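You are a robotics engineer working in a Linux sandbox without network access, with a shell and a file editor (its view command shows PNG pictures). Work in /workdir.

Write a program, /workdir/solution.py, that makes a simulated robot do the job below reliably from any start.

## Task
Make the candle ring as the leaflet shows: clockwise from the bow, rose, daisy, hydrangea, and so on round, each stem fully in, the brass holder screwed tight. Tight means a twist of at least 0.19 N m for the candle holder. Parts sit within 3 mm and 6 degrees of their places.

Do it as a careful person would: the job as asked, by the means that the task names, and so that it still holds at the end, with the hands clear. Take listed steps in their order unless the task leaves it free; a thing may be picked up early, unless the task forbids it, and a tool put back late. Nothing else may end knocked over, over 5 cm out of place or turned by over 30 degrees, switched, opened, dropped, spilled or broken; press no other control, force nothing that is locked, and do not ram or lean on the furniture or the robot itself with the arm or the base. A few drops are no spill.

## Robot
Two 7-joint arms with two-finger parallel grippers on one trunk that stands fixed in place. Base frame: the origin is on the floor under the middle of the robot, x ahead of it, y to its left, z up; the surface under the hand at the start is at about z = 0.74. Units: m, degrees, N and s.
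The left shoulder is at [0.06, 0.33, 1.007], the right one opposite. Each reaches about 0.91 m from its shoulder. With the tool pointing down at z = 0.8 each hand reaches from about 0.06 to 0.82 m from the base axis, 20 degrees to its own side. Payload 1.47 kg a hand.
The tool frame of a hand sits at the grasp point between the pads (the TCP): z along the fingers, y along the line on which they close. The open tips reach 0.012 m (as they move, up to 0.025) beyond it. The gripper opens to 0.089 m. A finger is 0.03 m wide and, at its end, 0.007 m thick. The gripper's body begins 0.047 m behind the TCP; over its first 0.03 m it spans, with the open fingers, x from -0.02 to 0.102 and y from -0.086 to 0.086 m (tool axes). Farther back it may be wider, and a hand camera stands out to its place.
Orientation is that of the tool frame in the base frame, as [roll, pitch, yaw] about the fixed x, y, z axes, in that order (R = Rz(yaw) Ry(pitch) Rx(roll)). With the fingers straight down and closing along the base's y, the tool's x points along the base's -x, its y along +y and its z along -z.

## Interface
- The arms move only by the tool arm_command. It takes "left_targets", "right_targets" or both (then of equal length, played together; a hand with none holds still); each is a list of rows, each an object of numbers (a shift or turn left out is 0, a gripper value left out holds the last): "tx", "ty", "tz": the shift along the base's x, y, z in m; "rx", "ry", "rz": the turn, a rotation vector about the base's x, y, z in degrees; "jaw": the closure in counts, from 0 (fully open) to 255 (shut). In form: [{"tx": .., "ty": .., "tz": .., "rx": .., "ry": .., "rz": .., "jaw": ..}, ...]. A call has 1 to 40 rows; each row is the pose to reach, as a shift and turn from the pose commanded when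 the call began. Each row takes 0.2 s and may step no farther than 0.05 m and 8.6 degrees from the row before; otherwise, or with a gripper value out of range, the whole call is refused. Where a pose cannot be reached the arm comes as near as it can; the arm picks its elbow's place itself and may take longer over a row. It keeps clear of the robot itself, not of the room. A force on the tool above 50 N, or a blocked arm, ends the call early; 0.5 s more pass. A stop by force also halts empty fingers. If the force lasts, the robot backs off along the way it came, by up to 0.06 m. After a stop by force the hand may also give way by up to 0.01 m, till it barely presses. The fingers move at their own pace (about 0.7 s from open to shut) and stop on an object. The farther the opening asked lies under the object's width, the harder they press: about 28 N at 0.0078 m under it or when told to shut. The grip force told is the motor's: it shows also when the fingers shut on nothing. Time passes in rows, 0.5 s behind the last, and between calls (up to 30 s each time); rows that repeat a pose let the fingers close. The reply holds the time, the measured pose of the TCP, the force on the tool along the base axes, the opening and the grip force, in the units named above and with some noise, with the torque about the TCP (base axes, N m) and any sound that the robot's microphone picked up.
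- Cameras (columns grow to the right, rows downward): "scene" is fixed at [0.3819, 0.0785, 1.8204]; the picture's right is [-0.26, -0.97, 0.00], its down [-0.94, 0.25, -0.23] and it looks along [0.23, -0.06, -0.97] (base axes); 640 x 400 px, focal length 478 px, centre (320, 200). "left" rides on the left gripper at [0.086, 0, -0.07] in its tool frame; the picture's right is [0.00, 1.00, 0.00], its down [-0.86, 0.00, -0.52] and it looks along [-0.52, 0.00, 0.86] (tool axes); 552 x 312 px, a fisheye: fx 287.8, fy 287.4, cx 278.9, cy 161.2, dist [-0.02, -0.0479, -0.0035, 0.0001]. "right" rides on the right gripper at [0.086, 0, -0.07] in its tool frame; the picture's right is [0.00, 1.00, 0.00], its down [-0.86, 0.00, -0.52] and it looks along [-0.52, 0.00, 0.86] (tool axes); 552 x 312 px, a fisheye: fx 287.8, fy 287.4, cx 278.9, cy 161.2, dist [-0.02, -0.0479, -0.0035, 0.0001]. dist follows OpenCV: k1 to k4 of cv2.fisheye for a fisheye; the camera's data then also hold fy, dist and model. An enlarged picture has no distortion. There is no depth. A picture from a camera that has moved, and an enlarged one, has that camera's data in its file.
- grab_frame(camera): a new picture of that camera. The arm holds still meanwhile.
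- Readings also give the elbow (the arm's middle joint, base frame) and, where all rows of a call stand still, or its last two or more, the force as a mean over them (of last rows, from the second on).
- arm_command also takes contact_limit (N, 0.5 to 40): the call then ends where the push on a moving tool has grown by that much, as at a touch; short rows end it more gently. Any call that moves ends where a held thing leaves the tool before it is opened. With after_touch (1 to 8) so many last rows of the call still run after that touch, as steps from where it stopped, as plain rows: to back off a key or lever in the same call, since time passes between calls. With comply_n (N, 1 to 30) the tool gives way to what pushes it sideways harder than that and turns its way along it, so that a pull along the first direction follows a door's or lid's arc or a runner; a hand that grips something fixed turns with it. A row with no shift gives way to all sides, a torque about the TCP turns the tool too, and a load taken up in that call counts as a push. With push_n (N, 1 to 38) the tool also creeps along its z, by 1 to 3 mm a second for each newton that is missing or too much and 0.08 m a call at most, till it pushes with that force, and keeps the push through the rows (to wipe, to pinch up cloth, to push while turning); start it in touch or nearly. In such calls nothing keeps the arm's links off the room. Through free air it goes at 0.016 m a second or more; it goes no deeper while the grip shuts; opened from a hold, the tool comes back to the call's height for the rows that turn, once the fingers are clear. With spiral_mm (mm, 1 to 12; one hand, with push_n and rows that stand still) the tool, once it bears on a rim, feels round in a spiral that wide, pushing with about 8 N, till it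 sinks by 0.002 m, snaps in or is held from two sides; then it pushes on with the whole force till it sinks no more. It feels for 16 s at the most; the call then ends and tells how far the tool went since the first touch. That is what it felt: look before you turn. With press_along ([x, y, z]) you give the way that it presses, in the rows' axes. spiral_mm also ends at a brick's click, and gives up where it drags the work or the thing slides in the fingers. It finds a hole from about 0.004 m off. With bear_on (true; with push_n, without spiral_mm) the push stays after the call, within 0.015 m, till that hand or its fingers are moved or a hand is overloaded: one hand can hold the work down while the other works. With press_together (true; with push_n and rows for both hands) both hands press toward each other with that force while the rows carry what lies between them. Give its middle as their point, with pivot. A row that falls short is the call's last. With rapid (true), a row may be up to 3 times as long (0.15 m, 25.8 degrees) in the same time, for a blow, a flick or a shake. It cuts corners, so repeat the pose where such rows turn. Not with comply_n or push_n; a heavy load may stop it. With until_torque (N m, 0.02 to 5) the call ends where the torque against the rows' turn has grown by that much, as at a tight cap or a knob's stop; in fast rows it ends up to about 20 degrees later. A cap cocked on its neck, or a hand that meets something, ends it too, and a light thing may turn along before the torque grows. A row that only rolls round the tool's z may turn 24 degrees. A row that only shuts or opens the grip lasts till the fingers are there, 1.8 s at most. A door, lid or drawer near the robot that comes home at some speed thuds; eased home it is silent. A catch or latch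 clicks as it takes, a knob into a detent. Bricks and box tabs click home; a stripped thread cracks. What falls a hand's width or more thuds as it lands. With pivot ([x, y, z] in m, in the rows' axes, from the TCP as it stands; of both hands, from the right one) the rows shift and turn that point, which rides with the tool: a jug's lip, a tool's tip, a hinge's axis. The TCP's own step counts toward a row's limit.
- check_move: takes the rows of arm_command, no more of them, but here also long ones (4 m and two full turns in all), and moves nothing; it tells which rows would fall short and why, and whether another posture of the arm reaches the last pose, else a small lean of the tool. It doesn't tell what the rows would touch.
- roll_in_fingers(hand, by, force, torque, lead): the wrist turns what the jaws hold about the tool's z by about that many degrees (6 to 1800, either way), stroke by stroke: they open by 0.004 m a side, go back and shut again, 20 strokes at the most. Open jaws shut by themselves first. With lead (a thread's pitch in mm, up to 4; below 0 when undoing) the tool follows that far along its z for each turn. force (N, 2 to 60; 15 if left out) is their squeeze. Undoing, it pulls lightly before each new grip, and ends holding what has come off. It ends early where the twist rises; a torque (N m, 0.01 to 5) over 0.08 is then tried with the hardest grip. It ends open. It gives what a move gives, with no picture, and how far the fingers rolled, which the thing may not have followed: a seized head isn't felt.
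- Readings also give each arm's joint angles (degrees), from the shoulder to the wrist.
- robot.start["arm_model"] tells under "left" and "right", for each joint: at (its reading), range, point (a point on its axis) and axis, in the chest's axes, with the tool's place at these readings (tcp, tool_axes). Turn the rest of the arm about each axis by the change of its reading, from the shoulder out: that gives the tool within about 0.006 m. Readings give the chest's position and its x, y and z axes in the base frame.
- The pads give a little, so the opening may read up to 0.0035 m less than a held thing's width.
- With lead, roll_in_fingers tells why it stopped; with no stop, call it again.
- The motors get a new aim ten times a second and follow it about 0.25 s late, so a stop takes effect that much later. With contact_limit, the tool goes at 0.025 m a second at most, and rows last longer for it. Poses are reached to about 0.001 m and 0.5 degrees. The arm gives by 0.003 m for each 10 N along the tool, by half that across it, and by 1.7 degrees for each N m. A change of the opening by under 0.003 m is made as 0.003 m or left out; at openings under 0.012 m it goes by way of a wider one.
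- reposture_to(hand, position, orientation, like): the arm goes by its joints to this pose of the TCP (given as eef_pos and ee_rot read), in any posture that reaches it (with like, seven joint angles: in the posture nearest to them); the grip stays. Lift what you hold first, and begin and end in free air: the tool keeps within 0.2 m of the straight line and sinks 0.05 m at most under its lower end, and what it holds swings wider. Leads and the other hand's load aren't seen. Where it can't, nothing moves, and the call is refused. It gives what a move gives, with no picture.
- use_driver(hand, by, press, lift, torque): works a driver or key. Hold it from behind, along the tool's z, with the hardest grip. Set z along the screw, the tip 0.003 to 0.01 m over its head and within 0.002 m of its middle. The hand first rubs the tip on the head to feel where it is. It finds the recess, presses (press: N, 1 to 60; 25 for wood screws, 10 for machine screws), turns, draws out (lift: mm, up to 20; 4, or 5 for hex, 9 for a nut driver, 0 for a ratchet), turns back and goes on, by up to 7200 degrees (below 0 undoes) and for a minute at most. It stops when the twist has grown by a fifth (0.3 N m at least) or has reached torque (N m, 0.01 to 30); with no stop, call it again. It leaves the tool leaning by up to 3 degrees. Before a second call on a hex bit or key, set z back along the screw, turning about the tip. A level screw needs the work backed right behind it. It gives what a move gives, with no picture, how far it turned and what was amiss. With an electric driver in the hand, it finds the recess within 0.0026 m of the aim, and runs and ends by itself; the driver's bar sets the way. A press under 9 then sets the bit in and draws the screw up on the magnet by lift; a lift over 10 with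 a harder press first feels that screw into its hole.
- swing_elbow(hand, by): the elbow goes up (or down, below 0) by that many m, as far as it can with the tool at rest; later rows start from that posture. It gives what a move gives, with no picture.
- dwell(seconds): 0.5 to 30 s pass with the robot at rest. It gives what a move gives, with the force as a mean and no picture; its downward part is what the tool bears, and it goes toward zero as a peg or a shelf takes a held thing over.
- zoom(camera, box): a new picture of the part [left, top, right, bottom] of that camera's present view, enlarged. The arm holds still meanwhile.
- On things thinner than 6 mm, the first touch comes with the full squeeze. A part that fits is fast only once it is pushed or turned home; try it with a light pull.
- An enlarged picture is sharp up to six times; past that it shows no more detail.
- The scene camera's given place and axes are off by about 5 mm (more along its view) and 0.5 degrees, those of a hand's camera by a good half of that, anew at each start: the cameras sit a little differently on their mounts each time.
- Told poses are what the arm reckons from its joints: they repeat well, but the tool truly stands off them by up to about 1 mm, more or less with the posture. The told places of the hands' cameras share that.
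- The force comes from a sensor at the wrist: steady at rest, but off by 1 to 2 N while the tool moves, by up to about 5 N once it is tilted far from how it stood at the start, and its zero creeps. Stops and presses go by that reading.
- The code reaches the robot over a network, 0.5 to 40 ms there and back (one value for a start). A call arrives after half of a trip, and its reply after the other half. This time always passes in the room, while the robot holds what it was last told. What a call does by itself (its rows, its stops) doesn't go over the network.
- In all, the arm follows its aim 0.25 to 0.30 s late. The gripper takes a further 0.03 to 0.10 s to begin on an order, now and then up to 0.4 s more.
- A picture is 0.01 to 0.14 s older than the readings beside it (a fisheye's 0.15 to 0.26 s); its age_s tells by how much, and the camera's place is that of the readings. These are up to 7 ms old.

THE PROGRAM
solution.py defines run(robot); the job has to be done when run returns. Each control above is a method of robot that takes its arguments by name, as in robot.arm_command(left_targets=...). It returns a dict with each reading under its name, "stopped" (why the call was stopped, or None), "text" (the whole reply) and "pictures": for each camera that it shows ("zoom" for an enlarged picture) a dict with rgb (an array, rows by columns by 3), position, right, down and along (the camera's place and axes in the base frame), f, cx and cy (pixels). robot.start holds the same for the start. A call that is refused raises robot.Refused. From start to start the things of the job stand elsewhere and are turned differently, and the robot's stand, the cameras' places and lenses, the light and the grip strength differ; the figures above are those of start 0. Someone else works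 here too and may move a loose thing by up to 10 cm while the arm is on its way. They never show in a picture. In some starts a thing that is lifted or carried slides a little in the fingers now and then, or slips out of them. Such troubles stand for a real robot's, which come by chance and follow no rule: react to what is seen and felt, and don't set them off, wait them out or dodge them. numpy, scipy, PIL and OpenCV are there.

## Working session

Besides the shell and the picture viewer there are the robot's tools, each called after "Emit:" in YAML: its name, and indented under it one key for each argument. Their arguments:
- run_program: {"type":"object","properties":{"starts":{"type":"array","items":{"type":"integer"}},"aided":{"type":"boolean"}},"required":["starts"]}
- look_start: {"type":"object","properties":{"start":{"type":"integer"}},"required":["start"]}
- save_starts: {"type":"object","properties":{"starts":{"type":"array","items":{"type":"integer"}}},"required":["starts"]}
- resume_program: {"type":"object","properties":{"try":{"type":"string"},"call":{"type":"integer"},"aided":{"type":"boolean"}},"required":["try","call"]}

Start 0 reads:
time_s: 0.0
left_eef_pos: [0.3611, 0.1511, 1.0939]
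left_ee_rot: [-180.0, 0.0, 180.0]
left_force: [0.0, 0.0, 0.0]
left_torque: [0.0, 0.0, 0.0]
left_finger_gap: 0.0889
left_grip_force: 0.0
left_joint angles: [61.3, -27.3, -23.1, 119.6, -10.4, 85.8, -138.6]
left_elbow: [0.0341, 0.4199, 1.2901]
right_eef_pos: [0.5377, -0.2264, 0.9956]
right_ee_rot: [-180.0, 0.0, 180.0]
right_force: [0.0, 0.0, 0.0]
right_torque: [0.0, 0.0, 0.0]
right_finger_gap: 0.0889
right_grip_force: 0.1
right_joint angles: [-64.8, 31.5, 92.4, 107.2, -32.4, 76.6, -143.7]
right_elbow: [0.1721, -0.4441, 1.258]
chest position: [-0.0001, 0.0, 1.007]
chest axes: [[1.0, 0.0, 0.0], [0.0, 1.0, 0.0], [0.0, 0.0, 1.0]]
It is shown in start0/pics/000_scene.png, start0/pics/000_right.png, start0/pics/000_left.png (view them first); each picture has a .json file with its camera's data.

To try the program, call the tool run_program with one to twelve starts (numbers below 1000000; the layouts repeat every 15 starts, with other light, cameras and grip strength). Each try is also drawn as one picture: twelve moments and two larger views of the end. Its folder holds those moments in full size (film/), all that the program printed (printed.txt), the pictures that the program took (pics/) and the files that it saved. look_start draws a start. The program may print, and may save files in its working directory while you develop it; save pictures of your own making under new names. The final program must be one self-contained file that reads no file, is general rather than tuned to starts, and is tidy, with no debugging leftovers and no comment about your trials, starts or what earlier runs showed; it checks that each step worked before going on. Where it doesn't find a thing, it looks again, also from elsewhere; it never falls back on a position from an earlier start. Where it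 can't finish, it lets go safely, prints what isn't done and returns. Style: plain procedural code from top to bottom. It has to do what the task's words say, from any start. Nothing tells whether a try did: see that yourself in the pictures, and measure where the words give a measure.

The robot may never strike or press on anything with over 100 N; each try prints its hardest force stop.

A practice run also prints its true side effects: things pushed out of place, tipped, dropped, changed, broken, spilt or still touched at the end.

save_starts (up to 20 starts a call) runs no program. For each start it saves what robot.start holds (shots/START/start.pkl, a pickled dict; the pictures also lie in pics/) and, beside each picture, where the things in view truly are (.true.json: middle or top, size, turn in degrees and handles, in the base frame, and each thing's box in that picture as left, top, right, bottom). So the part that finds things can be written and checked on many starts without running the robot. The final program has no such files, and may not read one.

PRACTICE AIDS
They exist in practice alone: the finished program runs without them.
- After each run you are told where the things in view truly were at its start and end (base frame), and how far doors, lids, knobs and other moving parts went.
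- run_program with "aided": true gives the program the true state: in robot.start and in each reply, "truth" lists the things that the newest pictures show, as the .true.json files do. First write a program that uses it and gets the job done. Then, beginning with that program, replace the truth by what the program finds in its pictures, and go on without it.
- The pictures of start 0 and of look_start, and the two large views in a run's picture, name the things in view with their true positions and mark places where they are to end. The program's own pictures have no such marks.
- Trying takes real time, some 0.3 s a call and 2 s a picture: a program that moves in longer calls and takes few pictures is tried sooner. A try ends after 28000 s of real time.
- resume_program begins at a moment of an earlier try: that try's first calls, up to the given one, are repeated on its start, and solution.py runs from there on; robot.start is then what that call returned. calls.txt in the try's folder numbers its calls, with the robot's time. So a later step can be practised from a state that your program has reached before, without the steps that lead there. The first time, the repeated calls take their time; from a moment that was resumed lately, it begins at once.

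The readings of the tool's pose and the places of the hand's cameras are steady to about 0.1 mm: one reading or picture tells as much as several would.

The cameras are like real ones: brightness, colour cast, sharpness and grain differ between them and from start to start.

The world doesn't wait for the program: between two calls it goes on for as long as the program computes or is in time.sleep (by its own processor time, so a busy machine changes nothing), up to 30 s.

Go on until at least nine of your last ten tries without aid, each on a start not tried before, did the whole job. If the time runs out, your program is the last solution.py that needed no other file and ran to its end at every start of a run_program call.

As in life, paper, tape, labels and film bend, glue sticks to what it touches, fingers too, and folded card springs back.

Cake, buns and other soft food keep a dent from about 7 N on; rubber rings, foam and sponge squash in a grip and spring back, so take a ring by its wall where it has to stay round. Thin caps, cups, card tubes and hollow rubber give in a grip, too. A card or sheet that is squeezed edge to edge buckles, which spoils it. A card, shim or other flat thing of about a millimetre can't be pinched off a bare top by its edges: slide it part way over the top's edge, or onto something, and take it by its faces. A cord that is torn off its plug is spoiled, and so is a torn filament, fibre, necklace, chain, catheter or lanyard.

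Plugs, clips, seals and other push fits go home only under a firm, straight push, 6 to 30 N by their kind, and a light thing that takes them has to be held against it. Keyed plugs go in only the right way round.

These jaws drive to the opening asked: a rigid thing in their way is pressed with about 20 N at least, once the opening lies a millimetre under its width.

```bash
cd /workdir && ls -laR . | head -50 && cat start0/pics/*.json; nproc; free -g; python3 -V
```

```text
.:
total 16
drwxr-xr-x  4 agent agent 4096 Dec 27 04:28 .
drwxr-xr-x 22 root  root  4096 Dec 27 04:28 ..
drwxr-xr-x  2 agent agent 4096 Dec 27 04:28 pics
drwxr-xr-x  3 agent agent 4096 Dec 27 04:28 start0

./pics:
total 8
drwxr-xr-x 2 agent agent 4096 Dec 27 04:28 .
drwxr-xr-x 4 agent agent 4096 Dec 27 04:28 ..

./start0:
total 12
drwxr-xr-x 3 agent agent 4096 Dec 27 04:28 .
drwxr-xr-x 4 agent agent 4096 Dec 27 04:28 ..
drwxr-xr-x 2 agent agent 4096 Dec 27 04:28 pics

./start0/pics:
total 832
drwxr-xr-x 2 agent agent   4096 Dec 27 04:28 .
drwxr-xr-x 3 agent agent   4096 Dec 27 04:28 ..
-rw-r--r-- 1 agent agent    273 Jan  1  1970 000_left.json
-rw-r--r-- 1 agent agent 232283 Jan  1  1970 000_left.png
-rw-r--r-- 1 agent agent    273 Jan  1  1970 000_right.json
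-rw-r--r-- 1 agent agent 227569 Jan  1  1970 000_right.png
-rw-r--r-- 1 agent agent    198 Jan  1  1970 000_scene.json
-rw-r--r-- 1 agent agent 366552 Jan  1  1970 000_scene.png
{"position": [0.2758, 0.1509, 1.1638], "right": [0.0009, 1.0, -0.0001], "down": [0.8551, -0.0007, 0.5184], "along": [0.5184, -0.0007, -0.8551], "f": 287.8, "cx": 278.9, "cy": 161.2, "fy": 287.4, "dist": [-0.02, -0.0479, -0.0035, 0.0001], "model": "fisheye", "age_s": 0.239}{"position": [0.4506, -0.2263, 1.066], "right": [0.0008, 1.0, -0.0005], "down": [0.8555, -0.0004, 0.5178], "along": [0.5178, -0.0008, -0.8555], "f": 287.8, "cx": 278.9, "cy": 161.2, "fy": 287.4, "dist": [-0.02, -0.0479, -0.0035, 0.0001], "model": "fisheye", "age_s": 0.247}{"position": [0.3819, 0.0785, 1.8204], "right": [-0.2598, -0.9657, 0.0], "down": [-0.939, 0.2526, -0.2332], "along": [0.2252, -0.0606, -0.9724], "f": 478.1, "cx": 320.0, "cy": 200.0, "age_s": 0.045}2
               total        used        free      shared  buff/cache   available
Mem:               3           0           3           0           0           3
Swap:              0           0           0
Python 3.13.15
```

View /workdir/start0/pics/000_scene.png

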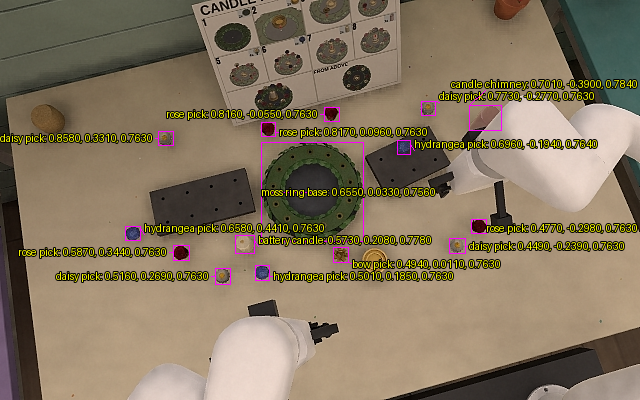

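View /workdir/start0/pics/000_right.png

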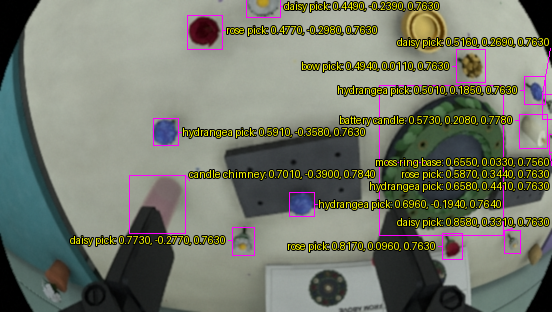

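View /workdir/start0/pics/000_left.png

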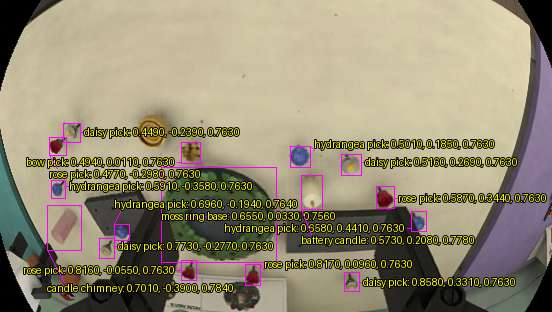

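Emit:
save_starts:
  starts: [0,1,2,3,4,5,6,7,8,9,10,11,12,13,14]

```text
shots/0: start.pkl, pics/000_scene.true.json, pics/000_right.true.json, pics/000_left.true.json
shots/1: start.pkl, pics/000_scene.true.json, pics/000_right.true.json, pics/000_left.true.json
shots/2: start.pkl, pics/000_scene.true.json, pics/000_right.true.json, pics/000_left.true.json
shots/3: start.pkl, pics/000_scene.true.json, pics/000_right.true.json, pics/000_left.true.json
shots/4: start.pkl, pics/000_scene.true.json, pics/000_right.true.json, pics/000_left.true.json
shots/5: start.pkl, pics/000_scene.true.json, pics/000_right.true.json, pics/000_left.true.json
shots/6: start.pkl, pics/000_scene.true.json, pics/000_right.true.json, pics/000_left.true.json
shots/7: start.pkl, pics/000_scene.true.json, pics/000_right.true.json, pics/000_left.true.json
shots/8: start.pkl, pics/000_scene.true.json, pics/000_right.true.json, pics/000_left.true.json
shots/9: start.pkl, pics/000_scene.true.json, pics/000_right.true.json, pics/000_left.true.json
shots/10: start.pkl, pics/000_scene.true.json, pics/000_right.true.json, pics/000_left.true.json
shots/11: start.pkl, pics/000_scene.true.json, pics/000_right.true.json, pics/000_left.true.json
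shots/12: start.pkl, pics/000_scene.true.json, pics/000_right.true.json, pics/000_left.true.json
shots/13: start.pkl, pics/000_scene.true.json, pics/000_right.true.json, pics/000_left.true.json
shots/14: start.pkl, pics/000_scene.true.json, pics/000_right.true.json, pics/000_left.true.json
```

Emit:
look_start:
  start: 1

```text
time_s: 0.0
left_eef_pos: [0.4339, 0.1601, 1.0473]
left_ee_rot: [180.0, 0.0, -180.0]
left_force: [0.0, 0.0, 0.0]
left_torque: [0.0, 0.0, 0.0]
left_finger_gap: 0.0888
left_grip_force: 0.1
left_joint angles: [40.0, -13.7, -13.8, 117.7, -3.3, 75.7, -152.7]
left_elbow: [0.053, 0.3521, 1.3038]
right_eef_pos: [0.4302, -0.17, 1.0324]
right_ee_rot: [180.0, 0.0, -180.0]
right_force: [0.0, 0.0, 0.0]
right_torque: [0.0, 0.0, 0.0]
right_finger_gap: 0.0888
right_grip_force: 0.0
right_joint angles: [82.5, -24.4, -49.7, 120.6, -18.9, 76.5, -139.9]
right_elbow: [0.0883, -0.4251, 1.288]
chest position: [-0.0, -0.0001, 1.007]
chest axes: [[1.0, 0.0, 0.0], [0.0, 1.0, 0.0], [0.0, 0.0, 1.0]]
pictures: runs/002_start1/pics/000_scene.png, runs/002_start1/pics/000_right.png, runs/002_start1/pics/000_left.png
```

```bash
cd /workdir && ls -R shots/0 runs | head -40; cat shots/0/pics/000_scene.true.json; echo; cat shots/0/pics/000_right.true.json; python3 -c "
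import pickle
s=pickle.load(open('shots/0/start.pkl','rb'))
for k,v in s.items():
    if k=='pictures':
        for c,p in v.items(): print(c,{a:(b if a!='rgb' else b.shape) for a,b in p.items()})
    else: print(k,repr(v))
"; pip list 2>/dev/null
```

```text
runs:
002_start1

runs/002_start1:
pics

runs/002_start1/pics:
000_left.json
000_left.png
000_right.json
000_right.png
000_scene.json
000_scene.png

shots/0:
pics
start.pkl

shots/0/pics:
000_left.json
000_left.png
000_left.true.json
000_right.json
000_right.png
000_right.true.json
000_scene.json
000_scene.png
000_scene.true.json
{"time_s": 0.0, "things": [{"name": "moss ring base", "centre": [0.655, 0.033, 0.756], "size": [0.226, 0.226, 0.032], "yaw": -88.0, "tilt": 0, "foot_top_z": [0.74, 0.772], "box": [261, 142, 363, 241]}, {"name": "daisy pick", "centre": [0.516, 0.269, 0.763], "size": [0.032, 0.032, 0.047], "yaw": 85.0, "tilt": 0, "foot_top_z": [0.74, 0.787], "box": [215, 268, 230, 284]}, {"name": "rose pick", "centre": [0.587, 0.344, 0.763], "size": [0.032, 0.032, 0.047], "yaw": 25.0, "tilt": 0, "foot_top_z": [0.74, 0.787], "box": [173, 245, 189, 260]}, {"name": "hydrangea pick", "centre": [0.658, 0.441, 0.763], "size": [0.032, 0.032, 0.047], "yaw": 72.0, "tilt": 0, "foot_top_z": [0.74, 0.787], "box": [125, 226, 140, 240]}, {"name": "bow pick", "centre": [0.494, 0.011, 0.763], "size": [0.032, 0.032, 0.047], "yaw": -5.0, "tilt": 0, "foot_top_z": [0.74, 0.787], "box": [333, 247, 348, 262]}, {"name": "rose pick", "centre": [0.817, 0.096, 0.763], "size": [0.032, 0.032, 0.047], "yaw": -99.0, "tilt": 0, "foot_top_z": [0.74, 0.787], "box": [261, 122, 275, 136]}, {"name": "daisy pick", "centre": [0.858, 0.331, 0.763], "size": [0.032, 0.032, 0.047], "yaw": -130.0, "tilt": 0, "foot_top_z": [0.74, 0.787], "box": [158,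 131, 173, 145]}, {"name": "hydrangea pick", "centre": [0.501, 0.185, 0.763], "size": [0.032, 0.032, 0.047], "yaw": 37.0, "tilt": 0, "foot_top_z": [0.74, 0.787], "box": [255, 265, 269, 280]}, {"name": "rose pick", "centre": [0.816, -0.055, 0.763], "size": [0.032, 0.032, 0.047], "yaw": -49.0, "tilt": 0, "foot_top_z": [0.74, 0.787], "box": [324, 107, 339, 121]}, {"name": "hydrangea pick", "centre": [0.591, -0.358, 0.763], "size": [0.032, 0.032, 0.047], "yaw": 174.0, "tilt": 0, "foot_top_z": [0.74, 0.787]}, {"name": "daisy pick", "centre": [0.449, -0.239, 0.763], "size": [0.032, 0.032, 0.047], "yaw": -48.0, "tilt": 0, "foot_top_z": [0.74, 0.787], "box": [449, 238, 465, 253]}, {"name": "daisy pick", "centre": [0.773, -0.277, 0.763], "size": [0.032, 0.032, 0.047], "yaw": 26.0, "tilt": 0, "foot_top_z": [0.74, 0.787], "box": [421, 101, 435, 115]}, {"name": "hydrangea pick", "centre": [0.696, -0.194, 0.764], "size": [0.032, 0.032, 0.047], "yaw": -79.0, "tilt": 0, "foot_top_z": [0.741, 0.788], "box": [397, 140, 410, 154]}, {"name": "rose pick", "centre": [0.477, -0.298, 0.763], "size": [0.032, 0.032, 0.047], "yaw": 61.0, "tilt": 0, "foot_top_z": [0.74, 0.787], "box": [471, 219, 486, 233]}, {"name": "battery candle", "centre": [0.573, 0.208, 0.778], "size": [0.032, 0.032, 0.076], "yaw": 16.0, "tilt": 0, "foot_top_z": [0.74, 0.816], "box": [235, 235, 254, 253]}, {"name": "candle chimney", "centre": [0.701, -0.39, 0.784], "size": [0.048, 0.047, 0.088], "yaw": 95.0, "tilt": 0, "foot_top_z": [0.74, 0.828], "box": [469, 105, 501, 130]}]}
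{"time_s": 0.0, "things": [{"name": "moss ring base", "centre": [0.655, 0.033, 0.756], "size": [0.226, 0.226, 0.032], "yaw": -88.0, "tilt": 0, "foot_top_z": [0.74, 0.772], "box": [379, 85, 503, 235]}, {"name": "daisy pick", "centre": [0.516, 0.269, 0.763], "size": [0.032, 0.032, 0.047], "yaw": 85.0, "tilt": 0, "foot_top_z": [0.74, 0.787], "box": [542, 94, 558, 119]}, {"name": "rose pick", "centre": [0.587, 0.344, 0.763], "size": [0.032, 0.032, 0.047], "yaw": 25.0, "tilt": 0, "foot_top_z": [0.74, 0.787], "box": [549, 134, 562, 152]}, {"name": "hydrangea pick", "centre": [0.658, 0.441, 0.763], "size": [0.032, 0.032, 0.047], "yaw": 72.0, "tilt": 0, "foot_top_z": [0.74, 0.787], "box": [554, 163, 564, 179]}, {"name": "bow pick", "centre": [0.494, 0.011, 0.763], "size": [0.032, 0.032, 0.047], "yaw": -5.0, "tilt": 0, "foot_top_z": [0.74, 0.787], "box": [456, 49, 485, 82]}, {"name": "rose pick", "centre": [0.817, 0.096, 0.763], "size": [0.032, 0.032, 0.047], "yaw": -99.0, "tilt": 0, "foot_top_z": [0.74, 0.787], "box": [442, 233, 462, 259]}, {"name": "daisy pick", "centre": [0.858, 0.331, 0.763], "size": [0.032, 0.032, 0.047], "yaw": -130.0, "tilt": 0, "foot_top_z": [0.74, 0.787], "box": [504, 230, 520, 253]}, {"name": "hydrangea pick", "centre": [0.501, 0.185, 0.763], "size": [0.032, 0.032, 0.047], "yaw": 37.0, "tilt": 0, "foot_top_z": [0.74, 0.787], "box": [524, 76, 545, 104]}, {"name": "rose pick", "centre": [0.816, -0.055, 0.763], "size": [0.032, 0.032, 0.047], "yaw": -49.0, "tilt": 0, "foot_top_z": [0.74, 0.787]}, {"name": "hydrangea pick", "centre": [0.591, -0.358, 0.763], "size": [0.032, 0.032, 0.047], "yaw": 174.0, "tilt": 0, "foot_top_z": [0.74, 0.787], "box": [153, 118, 178, 145]}, {"name": "daisy pick", "centre": [0.449, -0.239, 0.763], "size": [0.032, 0.032, 0.047], "yaw":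 -48.0, "tilt": 0, "foot_top_z": [0.74, 0.787], "box": [246, -14, 280, 17]}, {"name": "daisy pick", "centre": [0.773, -0.277, 0.763], "size": [0.032, 0.032, 0.047], "yaw": 26.0, "tilt": 0, "foot_top_z": [0.74, 0.787], "box": [232, 227, 254, 255]}, {"name": "hydrangea pick", "centre": [0.696, -0.194, 0.764], "size": [0.032, 0.032, 0.047], "yaw": -79.0, "tilt": 0, "foot_top_z": [0.741, 0.788], "box": [289, 192, 314, 216]}, {"name": "rose pick", "centre": [0.477, -0.298, 0.763], "size": [0.032, 0.032, 0.047], "yaw": 61.0, "tilt": 0, "foot_top_z": [0.74, 0.787], "box": [187, 15, 222, 49]}, {"name": "battery candle", "centre": [0.573, 0.208, 0.778], "size": [0.032, 0.032, 0.076], "yaw": 16.0, "tilt": 0, "foot_top_z": [0.74, 0.816], "box": [519, 114, 547, 148]}, {"name": "candle chimney", "centre": [0.701, -0.39, 0.784], "size": [0.048, 0.047, 0.088], "yaw": 95.0, "tilt": 0, "foot_top_z": [0.74, 0.828], "box": [129, 175, 185, 233]}]}stopped None
text 'time_s: 0.0\nleft_eef_pos: [0.3611, 0.1511, 1.0939]\nleft_ee_rot: [-180.0, 0.0, 180.0]\nleft_force: [0.0, 0.0, 0.0]\nleft_torque: [0.0, 0.0, 0.0]\nleft_finger_gap: 0.0889\nleft_grip_force: 0.0\nleft_joint angles: [61.3, -27.3, -23.1, 119.6, -10.4, 85.8, -138.6]\nleft_elbow: [0.0341, 0.4199, 1.2901]\nright_eef_pos: [0.5377, -0.2264, 0.9956]\nright_ee_rot: [-180.0, 0.0, 180.0]\nright_force: [0.0, 0.0, 0.0]\nright_torque: [0.0, 0.0, 0.0]\nright_finger_gap: 0.0889\nright_grip_force: 0.1\nright_joint angles: [-64.8, 31.5, 92.4, 107.2, -32.4, 76.6, -143.7]\nright_elbow: [0.1721, -0.4441, 1.258]\nchest position: [-0.0001, 0.0, 1.007]\nchest axes: [[1.0, 0.0, 0.0], [0.0, 1.0, 0.0], [0.0, 0.0, 1.0]]'
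time_s 0.0
left_eef_pos [0.3611, 0.1511, 1.0939]
left_ee_rot [-180.0, 0.0, 180.0]
left_force [0.0, 0.0, 0.0]
left_torque [0.0, 0.0, 0.0]
left_finger_gap 0.0889
left_grip_force 0.0
left_joint angles [61.3, -27.3, -23.1, 119.6, -10.4, 85.8, -138.6]
left_elbow [0.0341, 0.4199, 1.2901]
right_eef_pos [0.5377, -0.2264, 0.9956]
right_ee_rot [-180.0, 0.0, 180.0]
right_force [0.0, 0.0, 0.0]
right_torque [0.0, 0.0, 0.0]
right_finger_gap 0.0889
right_grip_force 0.1
right_joint angles [-64.8, 31.5, 92.4, 107.2, -32.4, 76.6, -143.7]
right_elbow [0.1721, -0.4441, 1.258]
chest position [-0.0001, 0.0, 1.007]
chest axes [[1.0, 0.0, 0.0], [0.0, 1.0, 0.0], [0.0, 0.0, 1.0]]
scene {'position': array([0.3819, 0.0785, 1.8204]), 'right': array([-0.2598, -0.9657,  0.    ]), 'down': array([-0.939 ,  0.2526, -0.2332]), 'along': array([ 0.2252, -0.0606, -0.9724]), 'f': 478.1, 'cx': 320.0, 'cy': 200.0, 'age_s': 0.045, 'rgb': (400, 640, 3)}
right {'position': array([ 0.4506, -0.2263,  1.066 ]), 'right': array([ 8.e-04,  1.e+00, -5.e-04]), 'down': array([ 8.555e-01, -4.000e-04,  5.178e-01]), 'along': array([ 5.178e-01, -8.000e-04, -8.555e-01]), 'f': 287.8, 'cx': 278.9, 'cy': 161.2, 'fy': 287.4, 'dist': array([-0.02  , -0.0479, -0.0035,  0.0001]), 'model': 'fisheye', 'age_s': 0.247, 'rgb': (312, 552, 3)}
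left {'position': array([0.2758, 0.1509, 1.1638]), 'right': array([ 9.e-04,  1.e+00, -1.e-04]), 'down': array([ 8.551e-01, -7.000e-04,  5.184e-01]), 'along': array([ 5.184e-01, -7.000e-04, -8.551e-01]), 'f': 287.8, 'cx': 278.9, 'cy': 161.2, 'fy': 287.4, 'dist': array([-0.02  , -0.0479, -0.0035,  0.0001]), 'model': 'fisheye', 'age_s': 0.239, 'rgb': (312, 552, 3)}
arm_model {'left': {'at': [61.3, -27.3, -23.07, 119.64, -10.4, 85.8, -138.65], 'range': [[-175.0, 175.0], [-116.0, 118.0], [-175.0, 175.0], [-3.0, 181.0], [-175.0, 175.0], [-95.0, 178.0], [-175.0, 175.0]], 'point': [[0.06, 0.33, 0.0], [0.06, 0.33, 0.0], [-0.0045, 0.4479, 0.2604], [0.0341, 0.4201, 0.2825], [0.304, 0.2013, 0.3336], [0.304, 0.2013, 0.3336], [0.3611, 0.1511, 0.2367]], 'axis': [[0.0, 0.0, -1.0], [0.8772, 0.4802, 0.0], [0.2202, -0.4023, -0.8886], [0.6399, 0.7472, -0.1797], [-0.7488, 0.6588, 0.0728], [0.6605, 0.7508, 0.0004], [-0.0006, -0.0001, 1.0]], 'slides': [False, False, False, False, False, False, False], 'tcp': [0.3612, 0.1511, 0.0869], 'tool_axes': [[-1.0, -0.0002, -0.0006], [-0.0002, 1.0, 0.0001], [0.0006, 0.0001, -1.0]]}, 'right': {'at': [-64.85, 31.48, 92.43, 107.23, -32.42, 76.65, -143.65], 'range': [[-175.0, 175.0], [-116.0, 118.0], [-175.0, 175.0], [-3.0, 181.0], [-175.0, 175.0], [-95.0, 178.0], [-175.0, 175.0]], 'point': [[0.06, -0.33, 0.0], [0.06, -0.33, 0.0], [0.125, -0.4685, 0.2499], [0.1717, -0.4445, 0.251], [0.4768, -0.2714, 0.2354], [0.4768, -0.2714, 0.2354], [0.538, -0.2264, 0.1384]], 'axis': [[0.0, 0.0, 1.0], [0.9052, 0.4251, 0.0], [0.2219, -0.4726, 0.8528], [-0.4005, 0.7533, 0.5217], [0.7834, 0.5768, -0.2314], [-0.5929, 0.8053, 0.0001], [-0.0004, -0.0002, -1.0]], 'slides': [False, False, False, False, False, False, False], 'tcp': [0.5379, -0.2264, -0.0114], 'tool_axes': [[-1.0, -0.0003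, 0.0004], [-0.0003, 1.0, -0.0002], [-0.0004, -0.0002, -1.0]]}}
```

View /workdir/runs/002_start1/pics/000_scene.png

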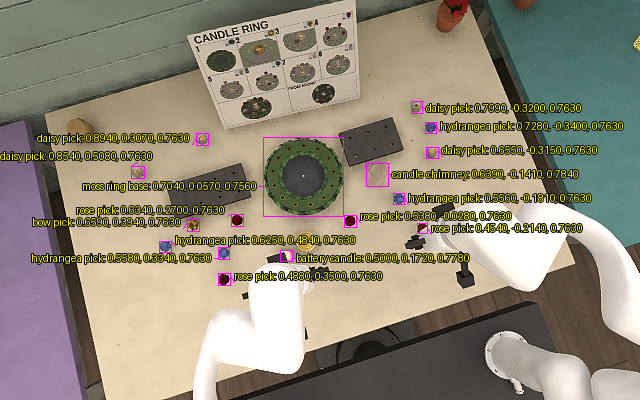

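```bash
cd /workdir && cat > solution.py <<'EOF'
import numpy as np
from PIL import Image
def run(robot):
    for i,b in enumerate([[180,0,370,135],[185,25,280,85],[265,0,360,60],[195,65,290,130],[275,45,370,110],[250,130,360,225],[160,150,260,220],[330,105,420,175],[270,215,360,270]]):
        r=robot.zoom(camera="scene",box=b)
        p=r["pictures"]["zoom"]
        print(i,p["rgb"].shape,{k:v for k,v in p.items() if k!="rgb"})
        print(r["text"])
EOF
```

```text
(no output)
```

Emit:
run_program:
  starts: [1]

```text
start 1: the program ran to its end; ended at 0 s after 9 calls; force stops 0; side effects: none; picture: runs/003_start1/film.png
truly, at the start (base frame, m): moss ring base middle [0.704, 0.057, 0.756], turned -94.0 degrees; daisy pick middle [0.854, 0.508, 0.763], turned -49.0 degrees; rose pick middle [0.634, 0.27, 0.763], turned 26.0 degrees; hydrangea pick middle [0.558, 0.334, 0.763], turned 111.0 degrees; bow pick middle [0.659, 0.394, 0.763], turned -67.0 degrees; rose pick middle [0.488, 0.35, 0.763], turned 45.0 degrees; daisy pick middle [0.894, 0.307, 0.763], turned -132.0 degrees; hydrangea pick middle [0.625, 0.484, 0.763], turned 179.0 degrees; rose pick middle [0.454, -0.214, 0.763], turned -49.0 degrees; hydrangea pick middle [0.728, -0.34, 0.763], turned 166.0 degrees; daisy pick middle [0.799, -0.32, 0.763], turned -44.0 degrees; daisy pick middle [0.655, -0.315, 0.763], turned -172.0 degrees; hydrangea pick middle [0.556, -0.181, 0.763], turned 32.0 degrees; rose pick middle [0.538, -0.028, 0.763], turned 96.0 degrees; battery candle middle [0.5, 0.172, 0.778], turned 155.0 degrees; candle chimney middle [0.639, -0.141, 0.784], turned 177.0 degrees
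truly, at the end (base frame, m): moss ring base middle [0.704, 0.057, 0.756], turned -94.0 degrees; daisy pick middle [0.854, 0.508, 0.763], turned -49.0 degrees; rose pick middle [0.634, 0.27, 0.763], turned 26.0 degrees; hydrangea pick middle [0.558, 0.334, 0.763], turned 111.0 degrees; bow pick middle [0.659, 0.394, 0.763], turned -67.0 degrees; rose pick middle [0.488, 0.35, 0.763], turned 45.0 degrees; daisy pick middle [0.894, 0.307, 0.763], turned -132.0 degrees; hydrangea pick middle [0.625, 0.484, 0.763], turned 179.0 degrees; rose pick middle [0.454, -0.214, 0.763], turned -49.0 degrees; hydrangea pick middle [0.728, -0.34, 0.763], turned 166.0 degrees; daisy pick middle [0.799, -0.32, 0.763], turned -44.0 degrees; daisy pick middle [0.655, -0.315, 0.763], turned -172.0 degrees; hydrangea pick middle [0.556, -0.181, 0.763], turned 32.0 degrees; rose pick middle [0.538, -0.028, 0.763], turned 96.0 degrees; battery candle middle [0.5, 0.172, 0.778], turned 155.0 degrees; candle chimney middle [0.639, -0.141, 0.784], turned 177.0 degrees
, -0.0456, -0.9889]), 'f': 1185.3, 'cx': 453.3, 'cy': 592.6, 'age_s': 0.108}
2.96 times; it has an f, cx and cy of its own
1 (400, 640, 3) {'position': array([0.4476, 0.0909, 1.8984]), 'right': array([-0.3068, -0.9518,  0.    ]), 'down': array([-0.9412,  0.3034, -0.1486]), 'along': array([ 0.1415, -0.0456, -0.9889]), 'f': 2666.9, 'cx': 903.3, 'cy': 1166.7, 'age_s': 0.114}
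6.67 times; it has an f, cx and cy of its own
2 (400, 640, 3) {'position': array([0.4476, 0.0909, 1.8984]), 'right': array([-0.3068, -0.9518,  0.    ]), 'down': array([-0.9412,  0.3034, -0.1486]), 'along': array([ 0.1415, -0.0456, -0.9889]), 'f': 2666.9, 'cx': 370.0, 'cy': 1333.3, 'age_s': 0.111}
6.67 times; it has an f, cx and cy of its own
3 (400, 640, 3) {'position': array([0.4476, 0.0909, 1.8984]), 'right': array([-0.3068, -0.9518,  0.    ]), 'down': array([-0.9412,  0.3034, -0.1486]), 'along': array([ 0.1415, -0.0456, -0.9889]), 'f': 2461.7, 'cx': 796.9, 'cy': 830.8, 'age_s': 0.108}
6.15 times; it has an f, cx and cy of its own
4 (400, 640, 3) {'position': array([0.4476, 0.0909, 1.8984]), 'right': array([-0.3068, -0.9518,  0.    ]), 'down': array([-0.9412,  0.3034, -0.1486]), 'along': array([ 0.1415, -0.0456, -0.9889]), 'f': 2461.7, 'cx': 304.6, 'cy': 953.8, 'age_s': 0.094}
6.15 times; it has an f, cx and cy of its own
5 (400, 640, 3) {'position': array([0.4476, 0.0909, 1.8984]), 'right': array([-0.3068, -0.9518,  0.    ]), 'down': array([-0.9412,  0.3034, -0.1486]), 'along': array([ 0.1415, -0.0456, -0.9889]), 'f': 1684.3, 'cx': 383.2, 'cy': 294.7, 'age_s': 0.101}
4.21 times; it has an f, cx and cy of its own
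6 (400, 640, 3) {'position': array([0.4476, 0.0909, 1.8984]), 'right': array([-0.3068, -0.9518,  0.    ]), 'down': array([-0.9412,  0.3034, -0.1486]), 'along': array([ 0.1415, -0.0456, -0.9889]), 'f': 2285.9, 'cx': 948.6, 'cy': 285.7, 'age_s': 0.121}
5.71 times; it has an f, cx and cy of its own
7 (400, 640, 3) {'position': array([0.4476, 0.0909, 1.8984]), 'right': array([-0.3068, -0.9518,  0.    ]), 'down': array([-0.9412,  0.3034, -0.1486]), 'along': array([ 0.1415, -0.0456, -0.9889]), 'f': 2285.9, 'cx': 5.7, 'cy': 542.9, 'age_s': 0.118}
5.71 times; it has an f, cx and cy of its own
8 (400, 640, 3) {'position': array([0.4476, 0.0909, 1.8984]), 'right': array([-0.3068, -0.9518,  0.    ]), 'down': array([-0.9412,  0.3034, -0.1486]), 'along': array([ 0.1415, -0.0456, -0.9889]), 'f': 2844.7, 'cx': 355.6, 'cy': -102.2, 'age_s': 0.104}
7.11 times; it has an f, cx and cy of its own
```

```bash
cd /workdir && ls -R runs/003_start1; cat runs/003_start1/calls.txt; python3 -c "import numpy,scipy,cv2,PIL;print(numpy.__version__,scipy.__version__,cv2.__version__,PIL.__version__)"; python3 -c "import matplotlib; print(matplotlib.__version__)"; python3 -c "import sklearn"; python3 -c "import torch"; which gcc
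```

```text
runs/003_start1:
calls.txt
film
film.png
pics
printed.txt
solution.py

runs/003_start1/film:
00_0s.png
01_0s.png
02_0s.png
03_0s.png
04_0s.png
05_0s.png
06_0s.png
07_0s.png
08_0s.png
09_0s.png
10_0s.png
11_0s.png

runs/003_start1/pics:
000_left.json
000_left.png
000_right.json
000_right.png
000_scene.json
000_scene.png
001_zoom.json
001_zoom.png
002_zoom.json
002_zoom.png
003_zoom.json
003_zoom.png
004_zoom.json
004_zoom.png
005_zoom.json
005_zoom.png
006_zoom.json
006_zoom.png
007_zoom.json
007_zoom.png
008_zoom.json
008_zoom.png
009_zoom.json
009_zoom.png
1 0.0 s zoom
2 0.1 s zoom
3 0.1 s zoom
4 0.1 s zoom
5 0.2 s zoom
6 0.2 s zoom
7 0.2 s zoom
8 0.2 s zoom
9 0.3 s zoom
2.3.5 1.16.1 4.12.0 12.3.0Traceback (most recent call last):
  File "<string>", line 1, in <module>
    import matplotlib; print(matplotlib.__version__)
    ^^^^^^^^^^^^^^^^^
ModuleNotFoundError: No module named 'matplotlib'
Traceback (most recent call last):
  File "<string>", line 1, in <module>
    import sklearn
ModuleNotFoundError: No module named 'sklearn'
Traceback (most recent call last):
  File "<string>", line 1, in <module>
    import torch
ModuleNotFoundError: No module named 'torch'
which: no gcc in (/usr/local/sbin:/usr/local/bin:/usr/sbin:/usr/bin:/sbin:/bin)
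```

View /workdir/runs/003_start1/film.png

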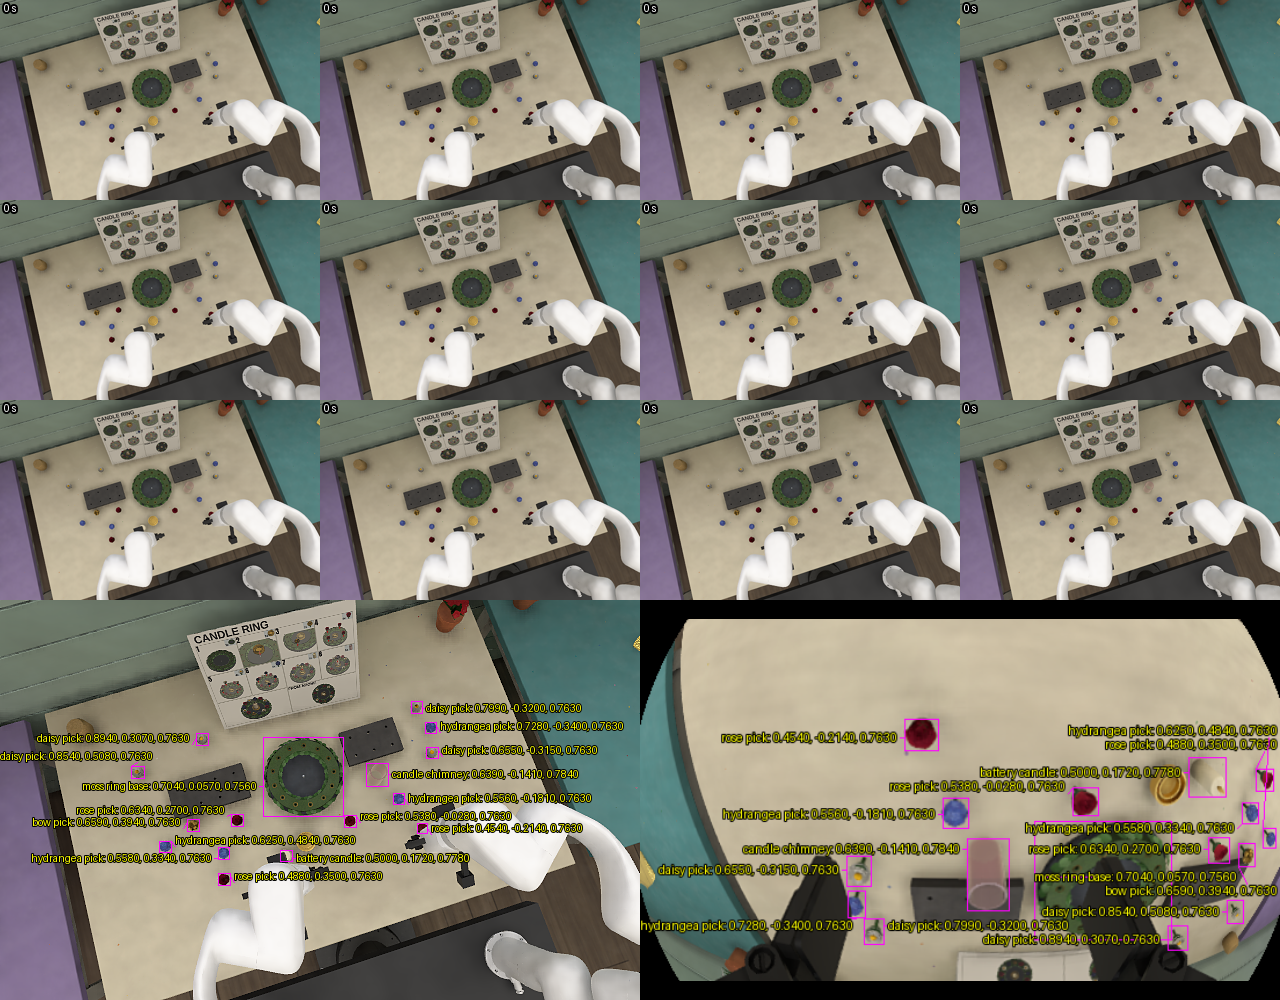

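View /workdir/runs/003_start1/pics/001_zoom.png

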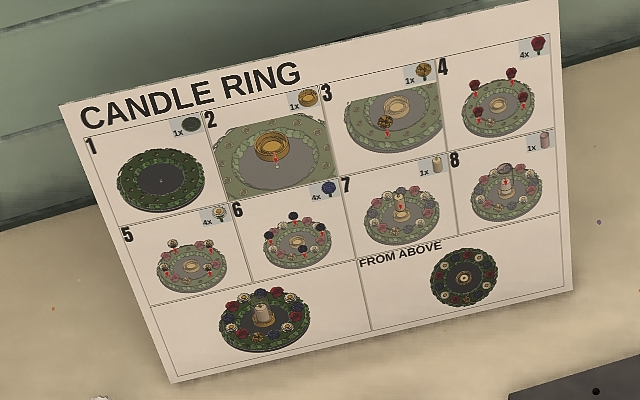

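```bash
cd /workdir && cat > mont.py <<'EOF'
import sys
from PIL import Image
def mont(files,out,cols=2,scale=1.0):
    ims=[Image.open(f).convert('RGB') if isinstance(f,str) else Image.fromarray(f) for f in files]
    ims=[i.resize((int(i.width*scale),int(i.height*scale)),Image.LANCZOS) for i in ims]
    w=max(i.width for i in ims);h=max(i.height for i in ims)
    rows=(len(ims)+cols-1)//cols
    M=Image.new('RGB',(w*cols,h*rows))
    for k,i in enumerate(ims): M.paste(i,((k%cols)*w,(k//cols)*h))
    M.save(out)
if __name__=="__main__":
    mont(sys.argv[4:],sys.argv[1],int(sys.argv[2]),float(sys.argv[3]))
EOF
python3 mont.py pics/a.png 2 1.3 runs/003_start1/pics/00[2-5]_zoom.png; python3 mont.py pics/b.png 2 1 runs/003_start1/pics/00[6-9]_zoom.png
```

```text
(no output)
```

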